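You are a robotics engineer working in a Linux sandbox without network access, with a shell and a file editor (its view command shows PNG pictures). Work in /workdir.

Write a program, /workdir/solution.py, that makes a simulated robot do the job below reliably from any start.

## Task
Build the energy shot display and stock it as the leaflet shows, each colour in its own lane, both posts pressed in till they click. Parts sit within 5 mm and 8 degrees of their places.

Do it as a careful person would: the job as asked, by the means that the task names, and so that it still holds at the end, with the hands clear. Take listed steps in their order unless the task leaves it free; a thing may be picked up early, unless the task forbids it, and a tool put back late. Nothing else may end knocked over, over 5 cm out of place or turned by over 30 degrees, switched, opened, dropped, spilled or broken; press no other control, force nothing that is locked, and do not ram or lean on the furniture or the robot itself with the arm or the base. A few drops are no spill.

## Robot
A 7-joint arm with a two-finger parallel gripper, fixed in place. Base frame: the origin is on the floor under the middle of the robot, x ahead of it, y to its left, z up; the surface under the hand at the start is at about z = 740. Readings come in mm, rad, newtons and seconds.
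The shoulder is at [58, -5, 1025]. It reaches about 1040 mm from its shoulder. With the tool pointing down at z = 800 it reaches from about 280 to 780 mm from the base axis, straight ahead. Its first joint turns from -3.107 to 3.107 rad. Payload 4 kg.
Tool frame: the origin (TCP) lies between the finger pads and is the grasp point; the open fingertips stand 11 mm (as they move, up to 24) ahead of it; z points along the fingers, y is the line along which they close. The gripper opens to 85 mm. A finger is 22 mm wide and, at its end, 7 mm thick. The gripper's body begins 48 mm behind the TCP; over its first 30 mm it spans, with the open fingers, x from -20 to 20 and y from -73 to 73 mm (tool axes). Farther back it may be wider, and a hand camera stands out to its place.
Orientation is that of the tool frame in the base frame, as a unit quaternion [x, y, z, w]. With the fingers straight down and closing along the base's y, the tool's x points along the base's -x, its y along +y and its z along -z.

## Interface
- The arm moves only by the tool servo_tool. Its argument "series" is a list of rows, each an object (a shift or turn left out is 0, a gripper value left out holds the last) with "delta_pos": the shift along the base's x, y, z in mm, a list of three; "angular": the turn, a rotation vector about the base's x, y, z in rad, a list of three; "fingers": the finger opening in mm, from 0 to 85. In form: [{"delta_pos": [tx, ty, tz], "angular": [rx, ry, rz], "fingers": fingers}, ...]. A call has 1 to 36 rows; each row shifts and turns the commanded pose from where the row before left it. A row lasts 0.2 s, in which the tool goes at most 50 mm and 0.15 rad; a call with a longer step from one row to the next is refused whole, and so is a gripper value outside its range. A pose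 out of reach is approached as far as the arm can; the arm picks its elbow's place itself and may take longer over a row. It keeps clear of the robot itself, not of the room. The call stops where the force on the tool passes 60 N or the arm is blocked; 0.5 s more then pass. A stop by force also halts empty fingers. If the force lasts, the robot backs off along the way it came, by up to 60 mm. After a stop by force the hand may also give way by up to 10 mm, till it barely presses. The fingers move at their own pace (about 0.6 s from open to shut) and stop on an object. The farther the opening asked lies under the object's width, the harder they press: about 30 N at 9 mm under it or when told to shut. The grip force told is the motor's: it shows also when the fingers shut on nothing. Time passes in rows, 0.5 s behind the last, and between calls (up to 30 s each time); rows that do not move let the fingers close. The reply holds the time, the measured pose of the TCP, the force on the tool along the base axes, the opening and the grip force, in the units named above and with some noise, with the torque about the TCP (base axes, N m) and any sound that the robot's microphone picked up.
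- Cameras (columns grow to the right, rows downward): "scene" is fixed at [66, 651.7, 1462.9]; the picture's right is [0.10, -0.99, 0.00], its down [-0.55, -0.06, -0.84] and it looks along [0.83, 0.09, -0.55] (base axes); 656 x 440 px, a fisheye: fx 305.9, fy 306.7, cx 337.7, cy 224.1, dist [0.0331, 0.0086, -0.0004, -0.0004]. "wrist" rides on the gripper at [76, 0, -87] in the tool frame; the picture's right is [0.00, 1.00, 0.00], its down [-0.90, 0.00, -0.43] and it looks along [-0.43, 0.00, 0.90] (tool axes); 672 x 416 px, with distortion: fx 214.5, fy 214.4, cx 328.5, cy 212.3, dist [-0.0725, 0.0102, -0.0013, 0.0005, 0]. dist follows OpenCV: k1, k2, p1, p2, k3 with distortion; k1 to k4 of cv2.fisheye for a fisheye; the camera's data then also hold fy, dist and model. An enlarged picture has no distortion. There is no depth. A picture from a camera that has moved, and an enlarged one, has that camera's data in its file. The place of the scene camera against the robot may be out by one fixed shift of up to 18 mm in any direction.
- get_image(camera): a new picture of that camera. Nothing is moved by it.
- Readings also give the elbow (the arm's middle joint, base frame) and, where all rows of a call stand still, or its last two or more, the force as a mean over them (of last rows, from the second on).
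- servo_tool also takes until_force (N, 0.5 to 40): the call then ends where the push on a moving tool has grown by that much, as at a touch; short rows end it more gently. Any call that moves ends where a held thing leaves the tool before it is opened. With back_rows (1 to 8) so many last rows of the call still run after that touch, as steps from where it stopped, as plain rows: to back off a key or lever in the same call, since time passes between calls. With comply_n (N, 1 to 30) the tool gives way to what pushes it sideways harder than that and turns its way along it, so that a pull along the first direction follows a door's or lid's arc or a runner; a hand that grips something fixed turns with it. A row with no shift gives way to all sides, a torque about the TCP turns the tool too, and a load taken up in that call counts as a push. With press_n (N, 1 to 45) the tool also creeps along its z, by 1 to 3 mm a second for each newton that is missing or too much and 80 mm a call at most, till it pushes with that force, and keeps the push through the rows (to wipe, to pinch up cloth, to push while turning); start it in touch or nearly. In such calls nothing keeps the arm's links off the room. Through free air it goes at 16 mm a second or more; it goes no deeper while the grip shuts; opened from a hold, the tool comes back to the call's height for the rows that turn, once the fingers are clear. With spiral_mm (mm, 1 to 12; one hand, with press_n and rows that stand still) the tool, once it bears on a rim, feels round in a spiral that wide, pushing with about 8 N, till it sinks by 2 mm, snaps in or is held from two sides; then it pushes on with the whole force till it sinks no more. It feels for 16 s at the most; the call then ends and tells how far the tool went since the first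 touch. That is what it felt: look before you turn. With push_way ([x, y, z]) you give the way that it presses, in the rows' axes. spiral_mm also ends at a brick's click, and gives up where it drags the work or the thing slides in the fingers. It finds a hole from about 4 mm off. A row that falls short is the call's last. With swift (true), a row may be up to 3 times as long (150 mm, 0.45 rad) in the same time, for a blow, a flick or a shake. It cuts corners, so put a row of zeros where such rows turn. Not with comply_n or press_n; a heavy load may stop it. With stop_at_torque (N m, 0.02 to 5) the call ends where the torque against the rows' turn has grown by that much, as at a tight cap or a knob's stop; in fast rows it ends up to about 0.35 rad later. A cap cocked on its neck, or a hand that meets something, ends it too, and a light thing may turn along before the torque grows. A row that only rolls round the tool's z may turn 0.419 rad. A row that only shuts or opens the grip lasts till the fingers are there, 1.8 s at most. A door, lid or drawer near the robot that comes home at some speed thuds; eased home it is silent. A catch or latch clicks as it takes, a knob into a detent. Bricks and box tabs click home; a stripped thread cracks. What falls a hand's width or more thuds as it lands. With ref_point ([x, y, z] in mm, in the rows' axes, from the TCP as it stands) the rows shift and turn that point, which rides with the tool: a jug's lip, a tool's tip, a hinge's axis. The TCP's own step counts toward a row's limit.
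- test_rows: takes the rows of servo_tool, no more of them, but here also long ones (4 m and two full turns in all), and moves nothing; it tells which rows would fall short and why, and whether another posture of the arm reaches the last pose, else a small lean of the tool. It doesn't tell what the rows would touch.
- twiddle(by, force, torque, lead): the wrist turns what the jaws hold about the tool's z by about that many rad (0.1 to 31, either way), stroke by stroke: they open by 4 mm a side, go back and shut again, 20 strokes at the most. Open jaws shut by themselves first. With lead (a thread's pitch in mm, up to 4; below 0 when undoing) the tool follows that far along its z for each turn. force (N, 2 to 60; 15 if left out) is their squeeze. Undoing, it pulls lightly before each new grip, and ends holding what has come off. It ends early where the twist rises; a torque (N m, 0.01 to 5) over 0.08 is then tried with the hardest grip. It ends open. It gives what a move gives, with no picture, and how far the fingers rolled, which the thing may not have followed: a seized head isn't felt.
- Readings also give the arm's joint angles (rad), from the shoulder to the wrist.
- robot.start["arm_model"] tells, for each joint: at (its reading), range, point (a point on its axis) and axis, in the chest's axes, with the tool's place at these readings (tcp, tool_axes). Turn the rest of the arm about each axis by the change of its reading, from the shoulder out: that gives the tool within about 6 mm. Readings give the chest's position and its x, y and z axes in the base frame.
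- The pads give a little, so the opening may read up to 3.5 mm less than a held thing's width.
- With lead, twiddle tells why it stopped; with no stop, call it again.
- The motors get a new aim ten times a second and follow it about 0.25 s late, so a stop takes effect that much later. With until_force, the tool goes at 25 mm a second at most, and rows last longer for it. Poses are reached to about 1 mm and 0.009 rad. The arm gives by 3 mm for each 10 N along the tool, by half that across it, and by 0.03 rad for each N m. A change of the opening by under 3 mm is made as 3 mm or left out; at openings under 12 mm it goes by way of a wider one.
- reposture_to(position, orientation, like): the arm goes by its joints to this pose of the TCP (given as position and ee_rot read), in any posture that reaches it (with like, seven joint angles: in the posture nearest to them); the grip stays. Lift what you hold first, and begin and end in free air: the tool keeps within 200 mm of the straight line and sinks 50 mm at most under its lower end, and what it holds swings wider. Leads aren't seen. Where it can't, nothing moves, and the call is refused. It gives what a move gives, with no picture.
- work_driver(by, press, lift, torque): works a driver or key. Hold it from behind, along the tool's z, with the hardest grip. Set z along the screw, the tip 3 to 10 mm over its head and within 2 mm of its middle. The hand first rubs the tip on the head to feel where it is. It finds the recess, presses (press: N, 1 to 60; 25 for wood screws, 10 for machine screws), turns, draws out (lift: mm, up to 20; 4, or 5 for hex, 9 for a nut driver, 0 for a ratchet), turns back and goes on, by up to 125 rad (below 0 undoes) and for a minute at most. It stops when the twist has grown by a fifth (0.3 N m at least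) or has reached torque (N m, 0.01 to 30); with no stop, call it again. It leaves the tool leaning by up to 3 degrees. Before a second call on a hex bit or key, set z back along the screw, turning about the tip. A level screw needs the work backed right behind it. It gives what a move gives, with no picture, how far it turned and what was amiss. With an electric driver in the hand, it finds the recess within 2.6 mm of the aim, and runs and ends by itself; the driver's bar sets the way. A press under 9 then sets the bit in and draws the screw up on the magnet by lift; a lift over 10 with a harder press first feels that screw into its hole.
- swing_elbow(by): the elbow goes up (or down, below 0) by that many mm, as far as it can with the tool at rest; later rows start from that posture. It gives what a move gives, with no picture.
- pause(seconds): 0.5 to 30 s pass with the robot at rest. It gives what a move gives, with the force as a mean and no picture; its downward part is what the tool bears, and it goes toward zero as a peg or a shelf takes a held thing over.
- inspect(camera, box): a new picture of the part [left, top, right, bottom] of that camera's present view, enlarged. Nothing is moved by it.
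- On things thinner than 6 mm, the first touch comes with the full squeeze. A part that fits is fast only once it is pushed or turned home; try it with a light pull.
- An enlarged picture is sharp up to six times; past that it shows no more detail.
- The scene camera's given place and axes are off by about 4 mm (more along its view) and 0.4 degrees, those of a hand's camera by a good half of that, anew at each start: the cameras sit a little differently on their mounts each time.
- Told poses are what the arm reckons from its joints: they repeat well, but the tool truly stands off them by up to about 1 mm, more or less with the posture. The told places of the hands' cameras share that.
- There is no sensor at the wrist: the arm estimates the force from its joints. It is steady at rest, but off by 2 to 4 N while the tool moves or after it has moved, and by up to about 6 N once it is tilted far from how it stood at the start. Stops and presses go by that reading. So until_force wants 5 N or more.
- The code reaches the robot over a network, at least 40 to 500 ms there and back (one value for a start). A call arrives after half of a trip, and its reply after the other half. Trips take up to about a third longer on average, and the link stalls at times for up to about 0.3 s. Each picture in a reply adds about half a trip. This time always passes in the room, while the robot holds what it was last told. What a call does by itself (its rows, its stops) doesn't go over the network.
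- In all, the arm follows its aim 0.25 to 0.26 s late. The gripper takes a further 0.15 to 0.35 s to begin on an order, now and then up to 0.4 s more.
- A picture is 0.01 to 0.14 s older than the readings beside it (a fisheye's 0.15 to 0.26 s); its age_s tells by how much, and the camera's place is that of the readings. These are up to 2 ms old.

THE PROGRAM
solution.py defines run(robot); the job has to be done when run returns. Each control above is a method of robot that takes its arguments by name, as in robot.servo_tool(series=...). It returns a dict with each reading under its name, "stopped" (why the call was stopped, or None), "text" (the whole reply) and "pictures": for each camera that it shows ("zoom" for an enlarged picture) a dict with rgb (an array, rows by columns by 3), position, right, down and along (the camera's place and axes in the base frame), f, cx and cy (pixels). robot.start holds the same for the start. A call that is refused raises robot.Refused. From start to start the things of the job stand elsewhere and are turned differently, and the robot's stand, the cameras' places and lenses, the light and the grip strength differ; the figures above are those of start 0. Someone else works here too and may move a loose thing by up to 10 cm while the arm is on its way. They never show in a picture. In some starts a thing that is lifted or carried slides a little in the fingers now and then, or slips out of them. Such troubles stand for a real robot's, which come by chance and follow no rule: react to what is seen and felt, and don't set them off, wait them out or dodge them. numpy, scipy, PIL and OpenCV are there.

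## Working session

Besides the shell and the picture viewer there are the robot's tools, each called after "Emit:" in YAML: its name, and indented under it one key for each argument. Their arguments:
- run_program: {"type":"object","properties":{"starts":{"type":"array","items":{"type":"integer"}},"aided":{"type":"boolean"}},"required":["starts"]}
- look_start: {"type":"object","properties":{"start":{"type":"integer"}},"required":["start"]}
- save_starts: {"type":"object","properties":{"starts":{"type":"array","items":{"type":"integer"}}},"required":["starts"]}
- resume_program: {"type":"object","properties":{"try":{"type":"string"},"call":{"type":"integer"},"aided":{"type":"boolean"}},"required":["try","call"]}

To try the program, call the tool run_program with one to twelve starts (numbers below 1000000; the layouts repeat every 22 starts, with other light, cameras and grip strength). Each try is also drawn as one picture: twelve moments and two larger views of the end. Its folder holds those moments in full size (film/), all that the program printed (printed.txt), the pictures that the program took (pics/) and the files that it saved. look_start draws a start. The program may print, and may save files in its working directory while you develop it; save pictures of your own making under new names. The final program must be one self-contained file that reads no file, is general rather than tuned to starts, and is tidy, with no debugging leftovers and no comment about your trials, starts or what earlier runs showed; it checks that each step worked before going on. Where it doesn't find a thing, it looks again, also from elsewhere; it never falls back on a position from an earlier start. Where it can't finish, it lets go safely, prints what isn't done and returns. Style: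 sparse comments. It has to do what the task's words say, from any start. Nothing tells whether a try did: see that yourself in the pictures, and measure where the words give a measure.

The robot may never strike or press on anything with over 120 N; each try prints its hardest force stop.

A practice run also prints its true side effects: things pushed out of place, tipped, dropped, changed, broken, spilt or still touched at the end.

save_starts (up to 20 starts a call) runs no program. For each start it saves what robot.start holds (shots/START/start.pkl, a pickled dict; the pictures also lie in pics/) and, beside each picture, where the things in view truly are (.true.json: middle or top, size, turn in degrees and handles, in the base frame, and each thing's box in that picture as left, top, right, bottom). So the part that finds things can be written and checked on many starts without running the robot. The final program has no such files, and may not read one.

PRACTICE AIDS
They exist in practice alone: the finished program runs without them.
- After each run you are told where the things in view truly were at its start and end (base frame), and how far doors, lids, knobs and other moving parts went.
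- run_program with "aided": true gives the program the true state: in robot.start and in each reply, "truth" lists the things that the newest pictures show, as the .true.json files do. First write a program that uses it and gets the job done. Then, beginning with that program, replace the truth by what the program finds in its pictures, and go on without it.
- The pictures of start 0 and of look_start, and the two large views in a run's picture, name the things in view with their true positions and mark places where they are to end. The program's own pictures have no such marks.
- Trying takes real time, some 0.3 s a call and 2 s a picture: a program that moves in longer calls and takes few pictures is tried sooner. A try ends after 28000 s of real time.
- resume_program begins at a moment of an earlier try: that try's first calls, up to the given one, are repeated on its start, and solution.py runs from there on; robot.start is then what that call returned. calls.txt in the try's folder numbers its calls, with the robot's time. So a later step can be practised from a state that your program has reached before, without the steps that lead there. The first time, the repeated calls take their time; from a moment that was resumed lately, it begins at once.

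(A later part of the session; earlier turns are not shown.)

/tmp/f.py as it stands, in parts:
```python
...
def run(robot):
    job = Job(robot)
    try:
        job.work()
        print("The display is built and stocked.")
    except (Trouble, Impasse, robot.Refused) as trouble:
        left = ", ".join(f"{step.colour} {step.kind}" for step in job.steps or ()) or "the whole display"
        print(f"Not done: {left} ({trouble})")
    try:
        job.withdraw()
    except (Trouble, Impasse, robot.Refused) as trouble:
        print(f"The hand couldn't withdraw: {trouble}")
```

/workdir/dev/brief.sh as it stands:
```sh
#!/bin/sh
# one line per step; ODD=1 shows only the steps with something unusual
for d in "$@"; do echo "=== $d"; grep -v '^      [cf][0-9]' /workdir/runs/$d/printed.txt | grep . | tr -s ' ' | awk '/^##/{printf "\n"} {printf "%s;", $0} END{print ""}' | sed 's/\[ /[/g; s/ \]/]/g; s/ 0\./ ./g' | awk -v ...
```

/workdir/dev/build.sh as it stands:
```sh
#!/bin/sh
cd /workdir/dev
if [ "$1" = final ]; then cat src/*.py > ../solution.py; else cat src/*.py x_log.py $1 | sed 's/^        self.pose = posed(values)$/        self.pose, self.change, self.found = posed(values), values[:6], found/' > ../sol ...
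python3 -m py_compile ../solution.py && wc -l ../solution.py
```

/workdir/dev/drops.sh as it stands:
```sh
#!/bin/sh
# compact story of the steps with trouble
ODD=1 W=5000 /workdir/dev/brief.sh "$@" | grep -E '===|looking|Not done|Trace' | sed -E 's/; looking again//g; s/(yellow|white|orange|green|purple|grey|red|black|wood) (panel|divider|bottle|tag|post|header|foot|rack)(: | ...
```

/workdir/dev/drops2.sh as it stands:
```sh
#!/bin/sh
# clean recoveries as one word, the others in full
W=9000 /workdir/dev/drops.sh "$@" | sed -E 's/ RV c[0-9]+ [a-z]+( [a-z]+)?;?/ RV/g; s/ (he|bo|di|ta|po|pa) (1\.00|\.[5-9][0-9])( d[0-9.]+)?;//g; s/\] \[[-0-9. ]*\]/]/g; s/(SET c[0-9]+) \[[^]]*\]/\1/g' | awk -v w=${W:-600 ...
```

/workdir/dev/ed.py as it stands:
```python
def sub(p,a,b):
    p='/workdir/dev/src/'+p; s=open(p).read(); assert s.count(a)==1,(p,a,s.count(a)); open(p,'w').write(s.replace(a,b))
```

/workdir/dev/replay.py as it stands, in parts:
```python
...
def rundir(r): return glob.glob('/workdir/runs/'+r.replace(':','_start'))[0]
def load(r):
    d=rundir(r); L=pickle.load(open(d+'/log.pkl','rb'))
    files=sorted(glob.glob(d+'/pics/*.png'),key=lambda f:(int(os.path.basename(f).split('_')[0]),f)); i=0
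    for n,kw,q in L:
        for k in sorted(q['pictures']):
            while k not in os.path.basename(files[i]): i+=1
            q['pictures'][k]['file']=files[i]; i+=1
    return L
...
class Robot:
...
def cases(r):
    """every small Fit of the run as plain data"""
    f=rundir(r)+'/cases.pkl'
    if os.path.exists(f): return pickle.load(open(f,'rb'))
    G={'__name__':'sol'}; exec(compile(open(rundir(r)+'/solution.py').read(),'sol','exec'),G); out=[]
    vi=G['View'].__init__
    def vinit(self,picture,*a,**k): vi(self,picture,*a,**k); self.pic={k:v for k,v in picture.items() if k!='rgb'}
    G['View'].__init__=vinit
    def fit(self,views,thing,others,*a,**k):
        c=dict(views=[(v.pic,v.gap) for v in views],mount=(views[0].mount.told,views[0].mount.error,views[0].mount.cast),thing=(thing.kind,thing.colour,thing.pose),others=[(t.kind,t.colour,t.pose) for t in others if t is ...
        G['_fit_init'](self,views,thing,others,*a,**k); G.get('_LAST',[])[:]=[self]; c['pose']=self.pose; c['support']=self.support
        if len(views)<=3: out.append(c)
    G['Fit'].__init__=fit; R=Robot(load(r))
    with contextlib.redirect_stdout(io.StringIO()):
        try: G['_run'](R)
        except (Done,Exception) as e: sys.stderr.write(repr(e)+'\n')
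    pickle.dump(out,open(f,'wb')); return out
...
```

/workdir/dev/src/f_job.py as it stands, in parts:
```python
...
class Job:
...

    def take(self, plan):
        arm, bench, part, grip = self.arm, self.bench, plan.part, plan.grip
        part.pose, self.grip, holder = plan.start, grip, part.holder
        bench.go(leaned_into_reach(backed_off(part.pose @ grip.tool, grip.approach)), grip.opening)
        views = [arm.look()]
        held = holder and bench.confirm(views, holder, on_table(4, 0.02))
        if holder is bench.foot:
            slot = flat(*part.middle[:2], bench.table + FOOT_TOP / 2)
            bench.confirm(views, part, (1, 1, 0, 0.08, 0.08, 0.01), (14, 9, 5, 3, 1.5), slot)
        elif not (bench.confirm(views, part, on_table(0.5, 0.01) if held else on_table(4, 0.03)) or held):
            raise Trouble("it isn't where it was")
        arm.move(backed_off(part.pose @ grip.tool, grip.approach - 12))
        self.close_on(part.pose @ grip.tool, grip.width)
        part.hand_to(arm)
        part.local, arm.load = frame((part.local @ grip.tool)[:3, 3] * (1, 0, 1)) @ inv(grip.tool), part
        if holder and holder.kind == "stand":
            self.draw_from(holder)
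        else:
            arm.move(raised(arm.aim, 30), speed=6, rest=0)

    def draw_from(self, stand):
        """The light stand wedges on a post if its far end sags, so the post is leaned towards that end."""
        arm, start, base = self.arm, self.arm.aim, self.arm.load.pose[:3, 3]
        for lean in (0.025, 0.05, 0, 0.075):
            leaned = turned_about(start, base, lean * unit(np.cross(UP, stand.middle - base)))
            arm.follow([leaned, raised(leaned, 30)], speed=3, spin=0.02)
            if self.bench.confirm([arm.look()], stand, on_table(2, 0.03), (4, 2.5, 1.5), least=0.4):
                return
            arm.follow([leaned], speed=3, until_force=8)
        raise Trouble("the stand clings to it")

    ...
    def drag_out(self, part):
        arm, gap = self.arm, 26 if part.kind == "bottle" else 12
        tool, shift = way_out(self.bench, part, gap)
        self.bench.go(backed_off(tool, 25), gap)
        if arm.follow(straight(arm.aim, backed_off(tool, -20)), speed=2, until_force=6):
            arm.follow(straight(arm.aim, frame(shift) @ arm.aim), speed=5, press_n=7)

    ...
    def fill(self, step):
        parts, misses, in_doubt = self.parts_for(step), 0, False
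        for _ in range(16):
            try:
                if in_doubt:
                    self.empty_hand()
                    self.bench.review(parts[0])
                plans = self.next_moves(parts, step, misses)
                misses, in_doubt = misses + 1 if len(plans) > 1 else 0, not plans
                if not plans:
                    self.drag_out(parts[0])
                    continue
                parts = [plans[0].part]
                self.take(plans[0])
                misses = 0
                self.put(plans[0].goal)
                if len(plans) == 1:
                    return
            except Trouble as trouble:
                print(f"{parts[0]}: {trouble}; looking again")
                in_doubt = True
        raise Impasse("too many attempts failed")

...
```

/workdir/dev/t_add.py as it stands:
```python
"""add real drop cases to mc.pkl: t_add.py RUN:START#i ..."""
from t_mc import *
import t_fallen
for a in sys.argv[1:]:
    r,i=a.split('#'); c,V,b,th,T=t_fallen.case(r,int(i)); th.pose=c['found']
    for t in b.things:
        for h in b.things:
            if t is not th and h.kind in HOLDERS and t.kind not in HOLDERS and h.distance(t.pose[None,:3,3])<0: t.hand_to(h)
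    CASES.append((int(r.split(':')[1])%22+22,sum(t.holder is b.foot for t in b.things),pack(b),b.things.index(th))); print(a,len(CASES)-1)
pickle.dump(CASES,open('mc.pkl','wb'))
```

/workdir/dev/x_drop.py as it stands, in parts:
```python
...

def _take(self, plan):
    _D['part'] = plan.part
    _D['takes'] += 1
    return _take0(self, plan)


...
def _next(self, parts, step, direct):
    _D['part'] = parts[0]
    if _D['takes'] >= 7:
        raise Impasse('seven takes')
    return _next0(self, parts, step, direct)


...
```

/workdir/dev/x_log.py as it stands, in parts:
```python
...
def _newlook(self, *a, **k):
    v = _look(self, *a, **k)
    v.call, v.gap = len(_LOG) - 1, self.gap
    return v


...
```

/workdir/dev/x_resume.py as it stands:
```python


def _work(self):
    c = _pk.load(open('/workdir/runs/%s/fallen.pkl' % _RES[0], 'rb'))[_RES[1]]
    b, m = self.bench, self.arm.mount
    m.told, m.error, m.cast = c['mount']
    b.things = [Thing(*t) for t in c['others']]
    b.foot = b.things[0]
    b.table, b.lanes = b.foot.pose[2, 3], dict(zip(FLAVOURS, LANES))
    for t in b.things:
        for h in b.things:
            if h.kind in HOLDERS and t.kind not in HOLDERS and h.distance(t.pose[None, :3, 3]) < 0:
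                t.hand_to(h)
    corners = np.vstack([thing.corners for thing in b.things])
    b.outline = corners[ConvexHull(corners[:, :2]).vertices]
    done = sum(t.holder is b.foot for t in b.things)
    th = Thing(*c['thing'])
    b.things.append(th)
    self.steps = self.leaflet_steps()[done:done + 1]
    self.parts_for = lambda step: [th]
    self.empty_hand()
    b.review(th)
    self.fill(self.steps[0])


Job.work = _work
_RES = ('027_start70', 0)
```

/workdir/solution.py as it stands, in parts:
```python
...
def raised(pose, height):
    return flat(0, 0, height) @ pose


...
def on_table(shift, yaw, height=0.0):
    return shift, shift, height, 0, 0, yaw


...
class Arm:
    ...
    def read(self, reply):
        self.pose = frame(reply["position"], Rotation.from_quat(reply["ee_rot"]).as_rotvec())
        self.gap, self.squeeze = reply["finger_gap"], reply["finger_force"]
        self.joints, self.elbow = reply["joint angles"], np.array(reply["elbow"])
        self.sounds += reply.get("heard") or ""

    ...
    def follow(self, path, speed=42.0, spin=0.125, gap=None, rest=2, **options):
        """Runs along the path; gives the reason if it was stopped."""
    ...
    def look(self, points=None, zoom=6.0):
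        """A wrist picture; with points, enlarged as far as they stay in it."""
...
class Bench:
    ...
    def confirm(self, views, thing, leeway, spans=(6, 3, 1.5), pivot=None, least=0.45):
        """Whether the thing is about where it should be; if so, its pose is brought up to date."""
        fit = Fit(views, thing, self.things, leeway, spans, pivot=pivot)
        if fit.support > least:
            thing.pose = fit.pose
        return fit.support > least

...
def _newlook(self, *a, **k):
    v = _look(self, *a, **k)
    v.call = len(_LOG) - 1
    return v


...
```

```bash
cd /workdir/dev; python3 - <<'E'
from ed import sub
sub('f_job.py','''            arm.follow([leaned, raised(leaned, 30)], speed=3, spin=0.02)
            if self.bench.confirm([arm.look()], stand, on_table(2, 0.03), (4, 2.5, 1.5), least=0.4):
                return
''','''            arm.follow([leaned, raised(leaned, 50)], speed=3, spin=0.02)
            fit = partial(Fit, [arm.look()], stand, self.bench.things, on_table(2, 0.03), (4, 2.5, 1.5))
            stays, hangs = fit(stand.pose), fit(raised(stand.pose, 47))
            if stays.support + 0.08 > hangs.support:
                return
''')
E
python3 - <<'E'
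# rebuild the state at the crash for the resume hook
import replay,pickle,io,contextlib,os
for r in ('030:91','030:93'):
    d=replay.rundir(r); G={'__name__':'sol'}
    exec(compile(open(d+'/solution.py').read().replace('v.call = len(_LOG) - 1','v.call, v.gap = len(_LOG) - 1, self.gap'),'sol','exec'),G)
    with contextlib.redirect_stdout(io.StringIO()):
        try: G['_run'](G['_Rec'](replay.Robot(replay.load(r))))
        except replay.Done as e: pass
    pickle.dump(G['_CASES'],open(d+'/fallen.pkl','wb')); print(r,len(G['_CASES']))
E
sed -i "s/^_RES = .*/_RES = ('030_start91', 0)/" x_resume.py; ./build.sh x_resume.py
```

```text
030:91 1
030:93 1
1894 ../solution.py
```

Emit:
resume_program:
  try: "030_start91"
  call: 87

```text
start 91: the program ran to its end; ended at 843 s after 226 calls; force stops 0; side effects: none; picture: runs/031_start91/film.png
truly, at the start (base frame, mm): display foot middle [426.0, 320.0, 745.0], turned -43.0 degrees; lane divider middle [85.0, 644.0, 764.0], turned 51.0 degrees; lane divider middle [124.0, 612.0, 764.0], turned 51.0 degrees; lane divider middle [162.0, 581.0, 764.0], turned 51.0 degrees; lane divider middle [201.0, 549.0, 764.0], turned 51.0 degrees; yellow panel middle [216.0, 686.0, 777.0], turned -39.0 degrees; header sign middle [256.0, 217.0, 756.0], turned 118.0 degrees; orange price tag middle [51.0, 484.0, 761.0], turned -39.0 degrees; orange shot bottle middle [497.0, -4.0, 778.0], turned -10.0 degrees; orange shot bottle middle [766.0, 261.0, 778.0], turned -104.0 degrees; orange shot bottle middle [647.0, 411.0, 778.0], turned 96.0 degrees; green price tag middle [142.0, 456.0, 761.0], turned -39.0 degrees; green shot bottle middle [551.0, -122.0, 778.0], turned -72.0 degrees; green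 shot bottle middle [631.0, 246.0, 778.0], turned -133.0 degrees; green shot bottle middle [759.0, 150.0, 778.0], turned -104.0 degrees; purple price tag middle [5.0, 567.0, 761.0], turned -39.0 degrees
truly, at the end (base frame, mm): display foot middle [426.0, 320.0, 745.0], turned -43.0 degrees; lane divider middle [85.0, 644.0, 764.0], turned 51.0 degrees; lane divider middle [124.0, 612.0, 764.0], turned 51.0 degrees; lane divider middle [394.0, 344.0, 765.0], turned -133.0 degrees; lane divider middle [335.0, 399.0, 765.0], turned 47.0 degrees; yellow panel middle [479.0, 378.0, 778.0], turned -43.0 degrees; header sign middle [249.0, 215.0, 756.0], turned 114.0 degrees; orange price tag middle [51.0, 484.0, 761.0], turned -39.0 degrees; orange shot bottle middle [497.0, -4.0, 778.0], turned -10.0 degrees; orange shot bottle middle [766.0, 261.0, 778.0], turned -104.0 degrees; orange shot bottle middle [647.0, 411.0, 778.0], turned 96.0 degrees; green price tag middle [142.0, 456.0, 761.0], turned -39.0 degrees; green shot bottle middle [551.0, -122.0, 778.0], turned -72.0 degrees; green shot bottle middle [631.0, 246.0, 778.0], turned -133.0 degrees; green shot bottle middle [759.0, 150.0, 778.0], turned -104.0 degrees; purple price tag middle [5.0, 567.0, 761.0], turned -39.0 degrees
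                                                                                                                                                                                                                                                                                                                                                                                                                                                                                                                                                                                                                                                                                                                                                                                                                                                                                                                                                                                                                                                                                                                                                                                                                                                                                                                                                                                                                                                                                                                                                                                                                                                                                                                                                                                                                                                                                                                                                                                                                                                                                                                                                                                                                                                                                                                                                                                                                                                                                                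                                                                                                  .
```

```bash
cd /workdir/dev; W=2500 ./brief.sh 031_start91 | sed -E 's/ (fo|ra|he|bo) [01]?\.[0-9]+( d[0-9.]+)?;//g; s/white divider//g; s/FALLEN[^;]*;//g'; sed -i "s/^_RES = .*/_RES = ('030_start93', 0)/" x_resume.py; ./build.sh x_resume.py
```

```text
=== 031_start91
 REVIEW c2 ; di .19 d3.1;  at [246. 486. 745.] [0. .91 -0.42];
## c21 ; PLAN 11 6 7; di .92;: the fingers didn't get it; looking again; REVIEW c29 ; di .90; at [246. 486. 745.] [-0. -0.91 -0.42]; PLAN 11 6 7; di .89;: the fingers didn't get it; looking again; REVIEW c47 ; di .94; at [245. 486. 745.] [-0. -0.91 -0.42]; PLAN ; DRAG c58; REVIEW c62 ; di .25 d3.3;  at [276. 476. 733.] [-0. 1. .]; PLAN 9 6; di .71 d4.6; SETDOWN c89 [-1. . . 795.2]; di .29 d7.6;: it isn't where it was; looking again; REVIEW c103 ; di .22 d2.0;  at [364. 146. 762.] [0.36 .9 .25]; PLAN 7 6 6; di .39 d3.1;: it isn't where it was; looking again; REVIEW c128 ; di .85; at [364. 146. 762.] [-0.36 -0.9 .25]; PLAN 7 6 6; di .05;: it isn't where it was; looking again; REVIEW c142 ; di .84; at [364. 147. 762.] [-0.36 -0.9 .25]; PLAN ; DRAG c151; REVIEW c155 ; di .29 d2.8;  at [361. 142. 733.] [-0. 1. -0.]; PLAN 7 6 7; di .91; SETDOWN c180 [0. -1. . 732.7]; PLAN 6 7; di .96; SETDOWN c196 [1. . . 795.2]; di .93 d1.6; touch .4; di .97; down [0.2 -0.1 -22.4];The display is built and stocked.;cpu 422 clock 843.2; .;
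1894 ../solution.py
```

Emit:
resume_program:
  try: "030_start93"
  call: 308

```text
start 93: the program ran to its end; ended at 945 s after 106 calls; force stops 0; side effects: none; picture: runs/032_start93/film.png
truly, at the start (base frame, mm): display foot middle [500.0, 115.0, 763.0], turned -173.0 degrees; lane divider middle [490.0, 563.0, 782.0], turned 6.0 degrees; lane divider middle [495.0, 513.0, 782.0], turned 6.0 degrees; lane divider middle [500.0, 464.0, 782.0], turned 6.0 degrees; lane divider middle [505.0, 414.0, 782.0], turned 6.0 degrees; yellow panel middle [612.0, 500.0, 795.0], turned -84.0 degrees; header sign middle [315.0, 126.0, 774.0], turned -83.0 degrees; orange price tag middle [353.0, 474.0, 779.0], turned -84.0 degrees; orange shot bottle middle [619.0, -238.0, 796.0], turned -111.0 degrees; orange shot bottle middle [323.0, -92.0, 796.0], turned -12.0 degrees; orange shot bottle middle [399.0, -155.0, 796.0], turned 115.0 degrees; green price tag middle [397.0, 390.0, 779.0], turned -84.0 degrees; green shot bottle middle [389.0, -87.0, 796.0], turned 177.0 degrees; green shot bottle middle [626.0, -33.0, 796.0], turned 24.0 degrees; green shot bottle middle [720.0, -29.0, 796.0], turned -139.0 degrees; purple price tag middle [379.0, 565.0, 779.0], turned -84.0 degrees
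truly, at the end (base frame, mm): display foot middle [500.0, 115.0, 763.0], turned -173.0 degrees; lane divider middle [380.0, 106.0, 783.0], turned 97.0 degrees; lane divider middle [460.0, 115.0, 783.0], turned 97.0 degrees; lane divider middle [539.0, 124.0, 783.0], turned 96.0 degrees; lane divider middle [619.0, 133.0, 783.0], turned 97.0 degrees; yellow panel middle [509.0, 37.0, 796.0], turned 7.0 degrees; header sign middle [315.0, 126.0, 774.0], turned -83.0 degrees; orange price tag middle [569.0, 214.0, 780.0], turned 7.0 degrees; orange shot bottle middle [574.0, 175.0, 802.0], turned -60.0 degrees; orange shot bottle middle [580.0, 129.0, 802.0], turned 10.0 degrees; orange shot bottle middle [585.0, 83.0, 802.0], turned -163.0 degrees; green price tag middle [490.0, 205.0, 780.0], turned 7.0 degrees; green shot bottle middle [500.0, 119.0, 802.0], turned -116.0 degrees; green shot bottle middle [506.0, 74.0, 802.0], turned 90.0 degrees; green shot bottle middle [494.0, 165.0, 802.0], turned -87.0 degrees; purple price tag middle [379.0, 565.0, 779.0], turned -84.0 degrees
                                                                                                                                                                                                                                                                                                                                                                                                                                                                                                                                                                                                                                                                                                                                                                                                                                                                                                                                                                                                                                                                                                                                                                                                                                                                                                                                              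                                                                                                                                                                                                                                                                                                                                                                                                                                                                                                                                                                                                                                                                                                                                                                                                                                                                                                                                                                                                                                                                                                                                                                                                                                                    .
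```

```bash
cd /workdir/dev; W=2500 ./brief.sh 032_start93 | sed -E 's/ (fo|ra|he|bo) [01]?\.[0-9]+( d[0-9.]+)?;//g; s/green tag//g; s/FALLEN[^;]*;//g'; python3 - <<'E'
from ed import sub
sub('f_job.py','''    def take(self, plan):''','''    def take(self, plan, just_seen):''')
sub('f_job.py','''        elif not (bench.confirm(views, part, on_table(0.5, 0.01) if held else on_table(4, 0.03)) or held):''',
'''        elif not (bench.confirm(views, part, on_table(0.5, 0.01) if held else on_table(4, 0.03)) or held or just_seen):''')
sub('f_job.py','''        for _ in range(16):''','''        for _ in range(30):''')
sub('f_job.py','''                misses, in_doubt = misses + 1 if len(plans) > 1 else 0, not plans
                if not plans:
                    self.drag_out(parts[0])
                    continue
                parts = [plans[0].part]
                self.take(plans[0])
                misses = 0
''','''                misses = misses + 1 if len(plans) > 1 else 0
                if not plans:
                    in_doubt = True
                    self.drag_out(parts[0])
                    continue
                parts = [plans[0].part]
                self.take(plans[0], just_seen=in_doubt)
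                misses, in_doubt = 0, False
''')
E
sed -i 's/def _take(self, plan):/def _take(self, plan, just_seen):/; s/_take0(self, plan)/_take0(self, plan, just_seen)/' x_drop.py
python3 t_add.py 030:91#0 030:93#0
```

```text
=== 032_start93
 REVIEW c2 ; ta .13 d4.0;  at [473. 265. 751.] [0. 1. -0.];
## c21 ; PLAN 5 6 1; ta .86; SETDOWN c28 [0. -1. . 751.]; PLAN 6 1; ta 1.00; SETDOWN c44 [0. . 1. 748.5];: it slipped out of the fingers; looking again; REVIEW c48 ; ta .09 d1.6;  at [480. -74. 751.] [-0. 1. .]; PLAN 6 1; ta 1.00; SETDOWN c78 [0. . 1. 748.5]; ta .83; ta .92; down [-0.1 .5 -22.3];The display is built and stocked.;cpu 35 clock 944.9; .;
030:91#0 801
030:93#0 802
```

```bash
cd /workdir/dev; python3 - <<'E'
from ed import sub
sub('f_job.py','''    except (Trouble, Impasse, robot.Refused) as trouble:
        left =''','''    except Exception as trouble:
        left =''')
E
sed -i "s/^_P = .*/_P = {'panel': 0.7, 'divider': 0.2, 'bottle': 0.2, 'tag': 0.8, 'post': 0.3, 'header': 0.5}/; s/^_SEED = .*/_SEED = 4/; s/_D\['takes'\] >= 7/_D['takes'] >= 10/" x_drop.py; cat src/*.py > /tmp/f.py; python3 t_lint.py; ./build.sh x_drop.py
```

```text
unused names ['__init__', '__str__', '_']
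unused attrs []
undefined []
1938 ../solution.py
```

Emit:
run_program:
  starts: [2,7,12]
  aided: true

```text
start 2: the program ran to its end; ended at 1576 s after 711 calls; force stops 0; side effects: ds tag orange on the floor; picture: runs/033_start2/film.png
truly, at the start (base frame, mm): display foot middle [427.0, 307.0, 751.0], turned -48.0 degrees; lane divider middle [153.0, 610.0, 770.0], turned 57.0 degrees; lane divider middle [195.0, 583.0, 770.0], turned 57.0 degrees; lane divider middle [237.0, 556.0, 770.0], turned 57.0 degrees; lane divider middle [279.0, 528.0, 770.0], turned 57.0 degrees; yellow panel middle [279.0, 666.0, 783.0], turned -33.0 degrees; header sign middle [307.0, 164.0, 762.0], turned -50.0 degrees; orange price tag middle [137.0, 448.0, 767.0], turned -33.0 degrees; orange shot bottle middle [835.0, 53.0, 784.0], turned -56.0 degrees; orange shot bottle middle [540.0, 148.0, 784.0], turned -142.0 degrees; orange shot bottle middle [613.0, 389.0, 784.0], turned -174.0 degrees; green price tag middle [230.0, 429.0, 767.0], turned -33.0 degrees; green shot bottle middle [461.0, 58.0, 784.0], turned 176.0 degrees; green shot bottle middle [740.0, 5.0, 784.0], turned -104.0 degrees; green shot bottle middle [636.0, 184.0, 784.0], turned 82.0 degrees; purple price tag middle [82.0, 525.0, 767.0], turned -33.0 degrees
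truly, at the end (base frame, mm): display foot middle [427.0, 307.0, 751.0], turned -48.0 degrees; lane divider middle [504.0, 216.0, 771.0], turned 42.0 degrees; lane divider middle [451.0, 275.0, 771.0], turned 42.0 degrees; lane divider middle [397.0, 335.0, 771.0], turned 42.0 degrees; lane divider middle [344.0, 395.0, 771.0], turned 42.0 degrees; yellow panel middle [485.0, 359.0, 784.0], turned 132.0 degrees; header sign middle [493.0, 367.0, 903.0], turned -48.0 degrees; orange shot bottle middle [337.0, 334.0, 790.0], turned 15.0 degrees; orange shot bottle middle [371.0, 364.0, 790.0], turned -26.0 degrees; orange shot bottle middle [405.0, 396.0, 790.0], turned 153.0 degrees; green price tag middle [360.0, 247.0, 768.0], turned 132.0 degrees; green shot bottle middle [424.0, 305.0, 790.0], turned 112.0 degrees; green shot bottle middle [390.0, 274.0, 790.0], turned -107.0 degrees; green shot bottle middle [459.0, 336.0, 790.0], turned 78.0 degrees; purple price tag middle [413.0, 188.0, 768.0], turned 132.0 degrees; purple shot bottle middle [512.0, 276.0, 790.0], turned 92.0 degrees
                                                                                                                                                                                                                                                                                                                                                                                                                                                                                                                                                                                                                                                                                                                                                                                                                                                                                                                                                                                                                                                                                                                                                                                                                                                                                                                                      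                                                                                                                                                                                                                                                                                                                                                                                                                                                                                                                                                                                                                                                                                                                                                                                                                                                                                                                                                                                                                                                                                                                                                                                                                                                            .

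start 7: the program ran to its end; ended at 2411 s after 1056 calls; force stops 0; side effects: none; picture: runs/033_start7/film.png
truly, at the start (base frame, mm): display foot middle [508.0, 32.0, 760.0], turned 91.0 degrees; lane divider middle [513.0, 421.0, 779.0], turned -12.0 degrees; lane divider middle [502.0, 372.0, 779.0], turned -12.0 degrees; lane divider middle [491.0, 324.0, 779.0], turned -12.0 degrees; lane divider middle [481.0, 275.0, 779.0], turned -12.0 degrees; yellow panel middle [609.0, 323.0, 792.0], turned -102.0 degrees; header sign middle [334.0, -5.0, 771.0], turned -96.0 degrees; orange price tag middle [355.0, 379.0, 776.0], turned -102.0 degrees; orange shot bottle middle [268.0, -125.0, 793.0], turned 100.0 degrees; orange shot bottle middle [381.0, -181.0, 793.0], turned -26.0 degrees; orange shot bottle middle [691.0, -436.0, 793.0], turned -123.0 degrees; green price tag middle [370.0, 286.0, 776.0], turned -102.0 degrees; green shot bottle middle [659.0, -133.0, 793.0], turned -116.0 degrees; green shot bottle middle [501.0, -171.0, 793.0], turned -130.0 degrees; green shot bottle middle [690.0, -354.0, 793.0], turned -106.0 degrees; purple price tag middle [408.0, 458.0, 776.0], turned -102.0 degrees
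truly, at the end (base frame, mm): display foot middle [508.0, 32.0, 760.0], turned 91.0 degrees; lane divider middle [510.0, 153.0, 780.0], turned 1.0 degrees; lane divider middle [511.0, 73.0, 780.0], turned 1.0 degrees; lane divider middle [513.0, -8.0, 780.0], turned 1.0 degrees; lane divider middle [515.0, -87.0, 780.0], turned 1.0 degrees; yellow panel middle [428.0, 31.0, 793.0], turned -89.0 degrees; header sign middle [420.0, 30.0, 912.0], turned -89.0 degrees; orange price tag middle [599.0, -46.0, 777.0], turned -89.0 degrees; orange shot bottle middle [514.0, -48.0, 799.0], turned 27.0 degrees; orange shot bottle middle [468.0, -49.0, 799.0], turned -40.0 degrees; orange shot bottle middle [560.0, -46.0, 799.0], turned -78.0 degrees; green price tag middle [598.0, 35.0, 777.0], turned -89.0 degrees; green shot bottle middle [466.0, 31.0, 799.0], turned -130.0 degrees; green shot bottle middle [512.0, 33.0, 799.0], turned -25.0 degrees; green shot bottle middle [558.0, 34.0, 799.0], turned -45.0 degrees; purple price tag middle [596.0, 114.0, 777.0], turned 91.0 degrees
                                                                                                                                                                                                                                                                                                                                                                                                                                                                                                                                                                                                                                                                                                                                                                                                                                                                                                                                                                                                                                                                                                                                                                                                                                                                                                                                                     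                                                                                                                                                                                                                                                                                                                                                                                                                                                                                                                                                                                                                                                                                                                                                                                                                                                                                                                                                                                                                                                                                                                                                                                                                                             .

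start 12: the program ran to its end; ended at 4295 s after 1383 calls; force stops 0; side effects: ds tag orange on the floor; picture: runs/033_start12/film.png
truly, at the start (base frame, mm): display foot middle [380.0, 377.0, 760.0], turned -54.0 degrees; lane divider middle [86.0, 671.0, 779.0], turned 65.0 degrees; lane divider middle [131.0, 650.0, 779.0], turned 65.0 degrees; lane divider middle [177.0, 629.0, 779.0], turned 65.0 degrees; lane divider middle [222.0, 608.0, 779.0], turned 65.0 degrees; yellow panel middle [203.0, 744.0, 792.0], turned -25.0 degrees; header sign middle [252.0, 215.0, 771.0], turned -50.0 degrees; orange price tag middle [93.0, 508.0, 776.0], turned -25.0 degrees; orange shot bottle middle [550.0, 463.0, 793.0], turned 134.0 degrees; orange shot bottle middle [466.0, 198.0, 793.0], turned -51.0 degrees; orange shot bottle middle [491.0, 34.0, 793.0], turned 127.0 degrees; green price tag middle [187.0, 503.0, 776.0], turned -25.0 degrees; green shot bottle middle [636.0, 264.0, 793.0], turned -131.0 degrees; green shot bottle middle [423.0, 115.0, 793.0], turned -37.0 degrees; green shot bottle middle [712.0, 186.0, 793.0], turned 36.0 degrees; purple price tag middle [28.0, 577.0, 776.0], turned -25.0 degrees
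truly, at the end (base frame, mm): display foot middle [380.0, 377.0, 760.0], turned -54.0 degrees; lane divider middle [448.0, 277.0, 780.0], turned 36.0 degrees; lane divider middle [400.0, 342.0, 780.0], turned 36.0 degrees; lane divider middle [354.0, 407.0, 780.0], turned 36.0 degrees; lane divider middle [307.0, 472.0, 780.0], turned 36.0 degrees; yellow panel middle [345.0, 599.0, 748.0], turned 52.0 degrees; header sign middle [452.0, 428.0, 912.0], turned -54.0 degrees; orange shot bottle middle [293.0, 412.0, 799.0], turned 170.0 degrees; orange shot bottle middle [367.0, 466.0, 799.0], turned 0.0 degrees; orange shot bottle middle [330.0, 440.0, 799.0], turned -108.0 degrees; green price tag middle [370.0, 357.0, 799.0], turned 156.0 degrees; green shot bottle middle [414.0, 401.0, 799.0], turned -79.0 degrees; green shot bottle middle [377.0, 375.0, 799.0], turned 74.0 degrees; green shot bottle middle [339.0, 348.0, 799.0], turned 102.0 degrees; purple price tag middle [354.0, 259.0, 777.0], turned 126.0 degrees; purple shot bottle middle [387.0, 283.0, 799.0], turned 46.0 degrees
                                                                                                                                                                                                                                                                                                                                                                                                                                                                                                                                                                                                                                                                                                                                                                                                                                                                                                                                                                                                                                                                                                                                                                                                                                                                                                                                        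                                                                                                                                                                                                                                                                                                                                                                                                                                                                                                                                                                                                                                                                                                                                                                                                                                                                                                                                                                                                                                                                                                                                                                                                                                                          .
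```

```bash
cd /workdir/dev; W=500 ./drops2.sh 033_start2 033_start7 033_start12; cat ../runs/033*/printed.txt | grep -c "leant on"
```

```text
=== 033_start2
ok:panel(0) ok:bottle(0) 
## c328 tag DROP c336;tag SLIP; RV .16 d2.2; F1 tag .33/0.49; ta .17; F2 tag .28/0.35; ta .11 d1.9; F3 tag .27/0.37; ta .18 d2.7; F4 tag .38/0.48; ta .12 d2.5; F5 tag .42/0.60; GAVE UP looking five spots searched;
ok:tag(2) ok:tag(1) ok:post(0) 
## c606 header DROP c614;header SLIP; RV .09 d1.9; F9 header .92/0.92; at [339 196 748.]; PLAN ; DRAG c634; RV .20 d1.9; F10 header .95/0.92; at [336 152 748.]; PLAN 6 3; SET c667; touch 1.6; he .31; down [-0.5 -0.1 -15.8];The display is built and stocked.;cpu 258 clock 1575.5; .;
=== 033_start7
## c37 panel DROP c46;panel SLIP; RV .27 d1.2; pa .11 d3.0; F0 panel .92/0.96; at [376 37 764.]; PLAN ; DRAG c66; RV .69 d2.5; at [373 44 764.]; PLAN ; DRAG c79; RV .72 d1.7; at [372 44 764.]; PLAN ; DRAG c93; RV .73; pa .11 d1.8; F1 panel .90/0.95; at [371 114 763.]; PLAN 17 6 3; SET c124; PLAN 6 3; touch .6; down [1.4 .2 3.7]; touch .1; down [1.9 -0.2 3.6]; touch .0; down [3.1 .3 3.8]; touch .0; down [0.7 1.4 -21.7]; touch 1.0; down [0.6 .2 -22.7];
## c312 bottle bo .25 d4.5;bottle GONE; RV .76; bo .14 d3.0; at [269 -125 793.]; down [0.5 .4 -21.9];
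## c357 bottle DROP c365;bottle SLIP; RV .82; bo .07; F2 bottle .83/0.86; at [496 -200 763.]; PLAN 8 0;bottle the hand met something; RV .81; at [496 -200 763.]; PLAN 4 5 0; SET c408; PLAN 5 0; SET c421; bo .13;bottle GONE; RV .84; bo .09 d2.0; at [676 -28 793.]; down [-0.3 .7 -22.2];
ok:tag(1) 
## c627 tag DROP c635;tag SLIP; RV .10 d2.1; F4 tag .82/0.71; at [657 107 748.]; PLAN 7 6 1; SET c662; PLAN 6 1; SET c678; ta .10 d3.0;tag GONE; RV .20 d2.9; F5 tag .82/0.74; at [428 -247 748.]; PLAN 6 1; SET c720; down [-0.2 -0.7 -21.9];
## c745 tag DROP c753;tag SLIP; RV .16 d1.7; F6 tag .82/0.83; at [472 376 768.]; PLAN 7 1; SET c783; ta .37 d4.2;tag GONE; RV .22; F7 tag .74/0.64; at [628 -308 748.]; PLAN 6 1; SET c829; ta .23 d3.8;tag GONE; RV .22 d2.2; F8 tag .77/0.68; at [392 -238 748.]; PLAN 5 9 1; SET c866; PLAN 9 1; SET c880; down [0 -0.3 -21.9];
ok:post(0) ok:header(1) 
=== 033_start12
## c54 panel pa .41; DROP c65;panel SLIP; RV .12; F0 panel .82/0.88; at [339 571 760.]; PLAN ; DRAG c85; RV .71; pa .14 d3.3; F1 panel .82/0.89; at [351 580 759.]; PLAN ; DRAG c109; RV .73; pa .28 d5.3; F2 panel .89/0.92; at [346 595 760.]; PLAN ; DRAG c132; RV .68; pa .09 d1.3; F3 panel .84/0.89; at [343 583 760.]; PLAN ; DRAG c155; RV .71; pa .11; F4 panel .89/0.92; at [340 602 761.]; PLAN ; DRAG c178; RV .70; pa .22 d3.8; F5 panel .87/0.92; at [336 592 760.]; PLAN ; DRAG c201; RV .72; pa .11 
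## c736 bottle DROP c744;bottle SLIP; RV .83; bo .14; F17 bottle .67/0.81; at [556 207 776.]; PLAN 4 7 0; bo .42; SET c772; PLAN 7 0; SET c786; bo .10 d4.1;bottle GONE; RV .83; bo .22 d2.7; at [440 107 793.]; down [0.7 -0.4 -21.6];
## c925 tag DROP c933;tag SLIP; RV .14 d2.7; F18 tag .37/0.50; ta .11; F19 tag .26/0.30; ta .15 d1.4; F20 tag .22/0.20; ta .32; F21 tag .27/0.33; ta .09 d1.8; F22 tag .40/0.60; GAVE UP looking five spots searched;
## c991 tag PLAN 2 1; SET c998; DROP c999;tag SLIP; RV .14 d1.5; F23 tag .28/0.31; ta .25 d5.6; F24 tag .25/0.32; ta .17 d5.1; F25 tag .23/0.23; ta .18; F26 tag .30/0.33; ta .10; F27 tag .27/0.37; GAVE UP looking five spots searched;
## c1046 tag DROP c1054;tag SLIP; RV .12 d1.6; F28 tag .69/0.64; at [93 562 769.]; PLAN 9 2; SET c1083; ta .25 d1.8;tag GONE; RV .79; ta .20 d3.2; F29 tag .69/0.66; at [441 112 749.]; PLAN 6 2; SET c1129; ta .26 d2.6;tag GONE; RV .25 d2.0; F30 tag .65/0.59; at [640 307 749.]; PLAN 6 2; SET c1175; ta .13 d2.6;tag GONE; RV .83; ta .19 d2.1; F31 tag .65/0.59; at [439 157 749.]; PLAN 5 6 2; SET c1220; PLAN 6 2; SET c1236; down [0.1 -0.5 -22.4];
ok:post(0) ok:header(0) 
0
```

```bash
cd /workdir && cat dev/build.sh && wc -l dev/src/*.py
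```

```text
#!/bin/sh
cd /workdir/dev
if [ "$1" = final ]; then cat src/*.py > ../solution.py; else cat src/*.py x_log.py $1 | sed 's/^        self.pose = posed(values)$/        self.pose, self.change, self.found = posed(values), values[:6], found/' > ../solution.py; fi
python3 -m py_compile ../solution.py && wc -l ../solution.py
  324 dev/src/a_geometry.py
  329 dev/src/b_vision.py
  126 dev/src/bb_fallen.py
  213 dev/src/c_arm.py
  247 dev/src/d_bench.py
  194 dev/src/e_plan.py
  335 dev/src/f_job.py
 1768 total
```

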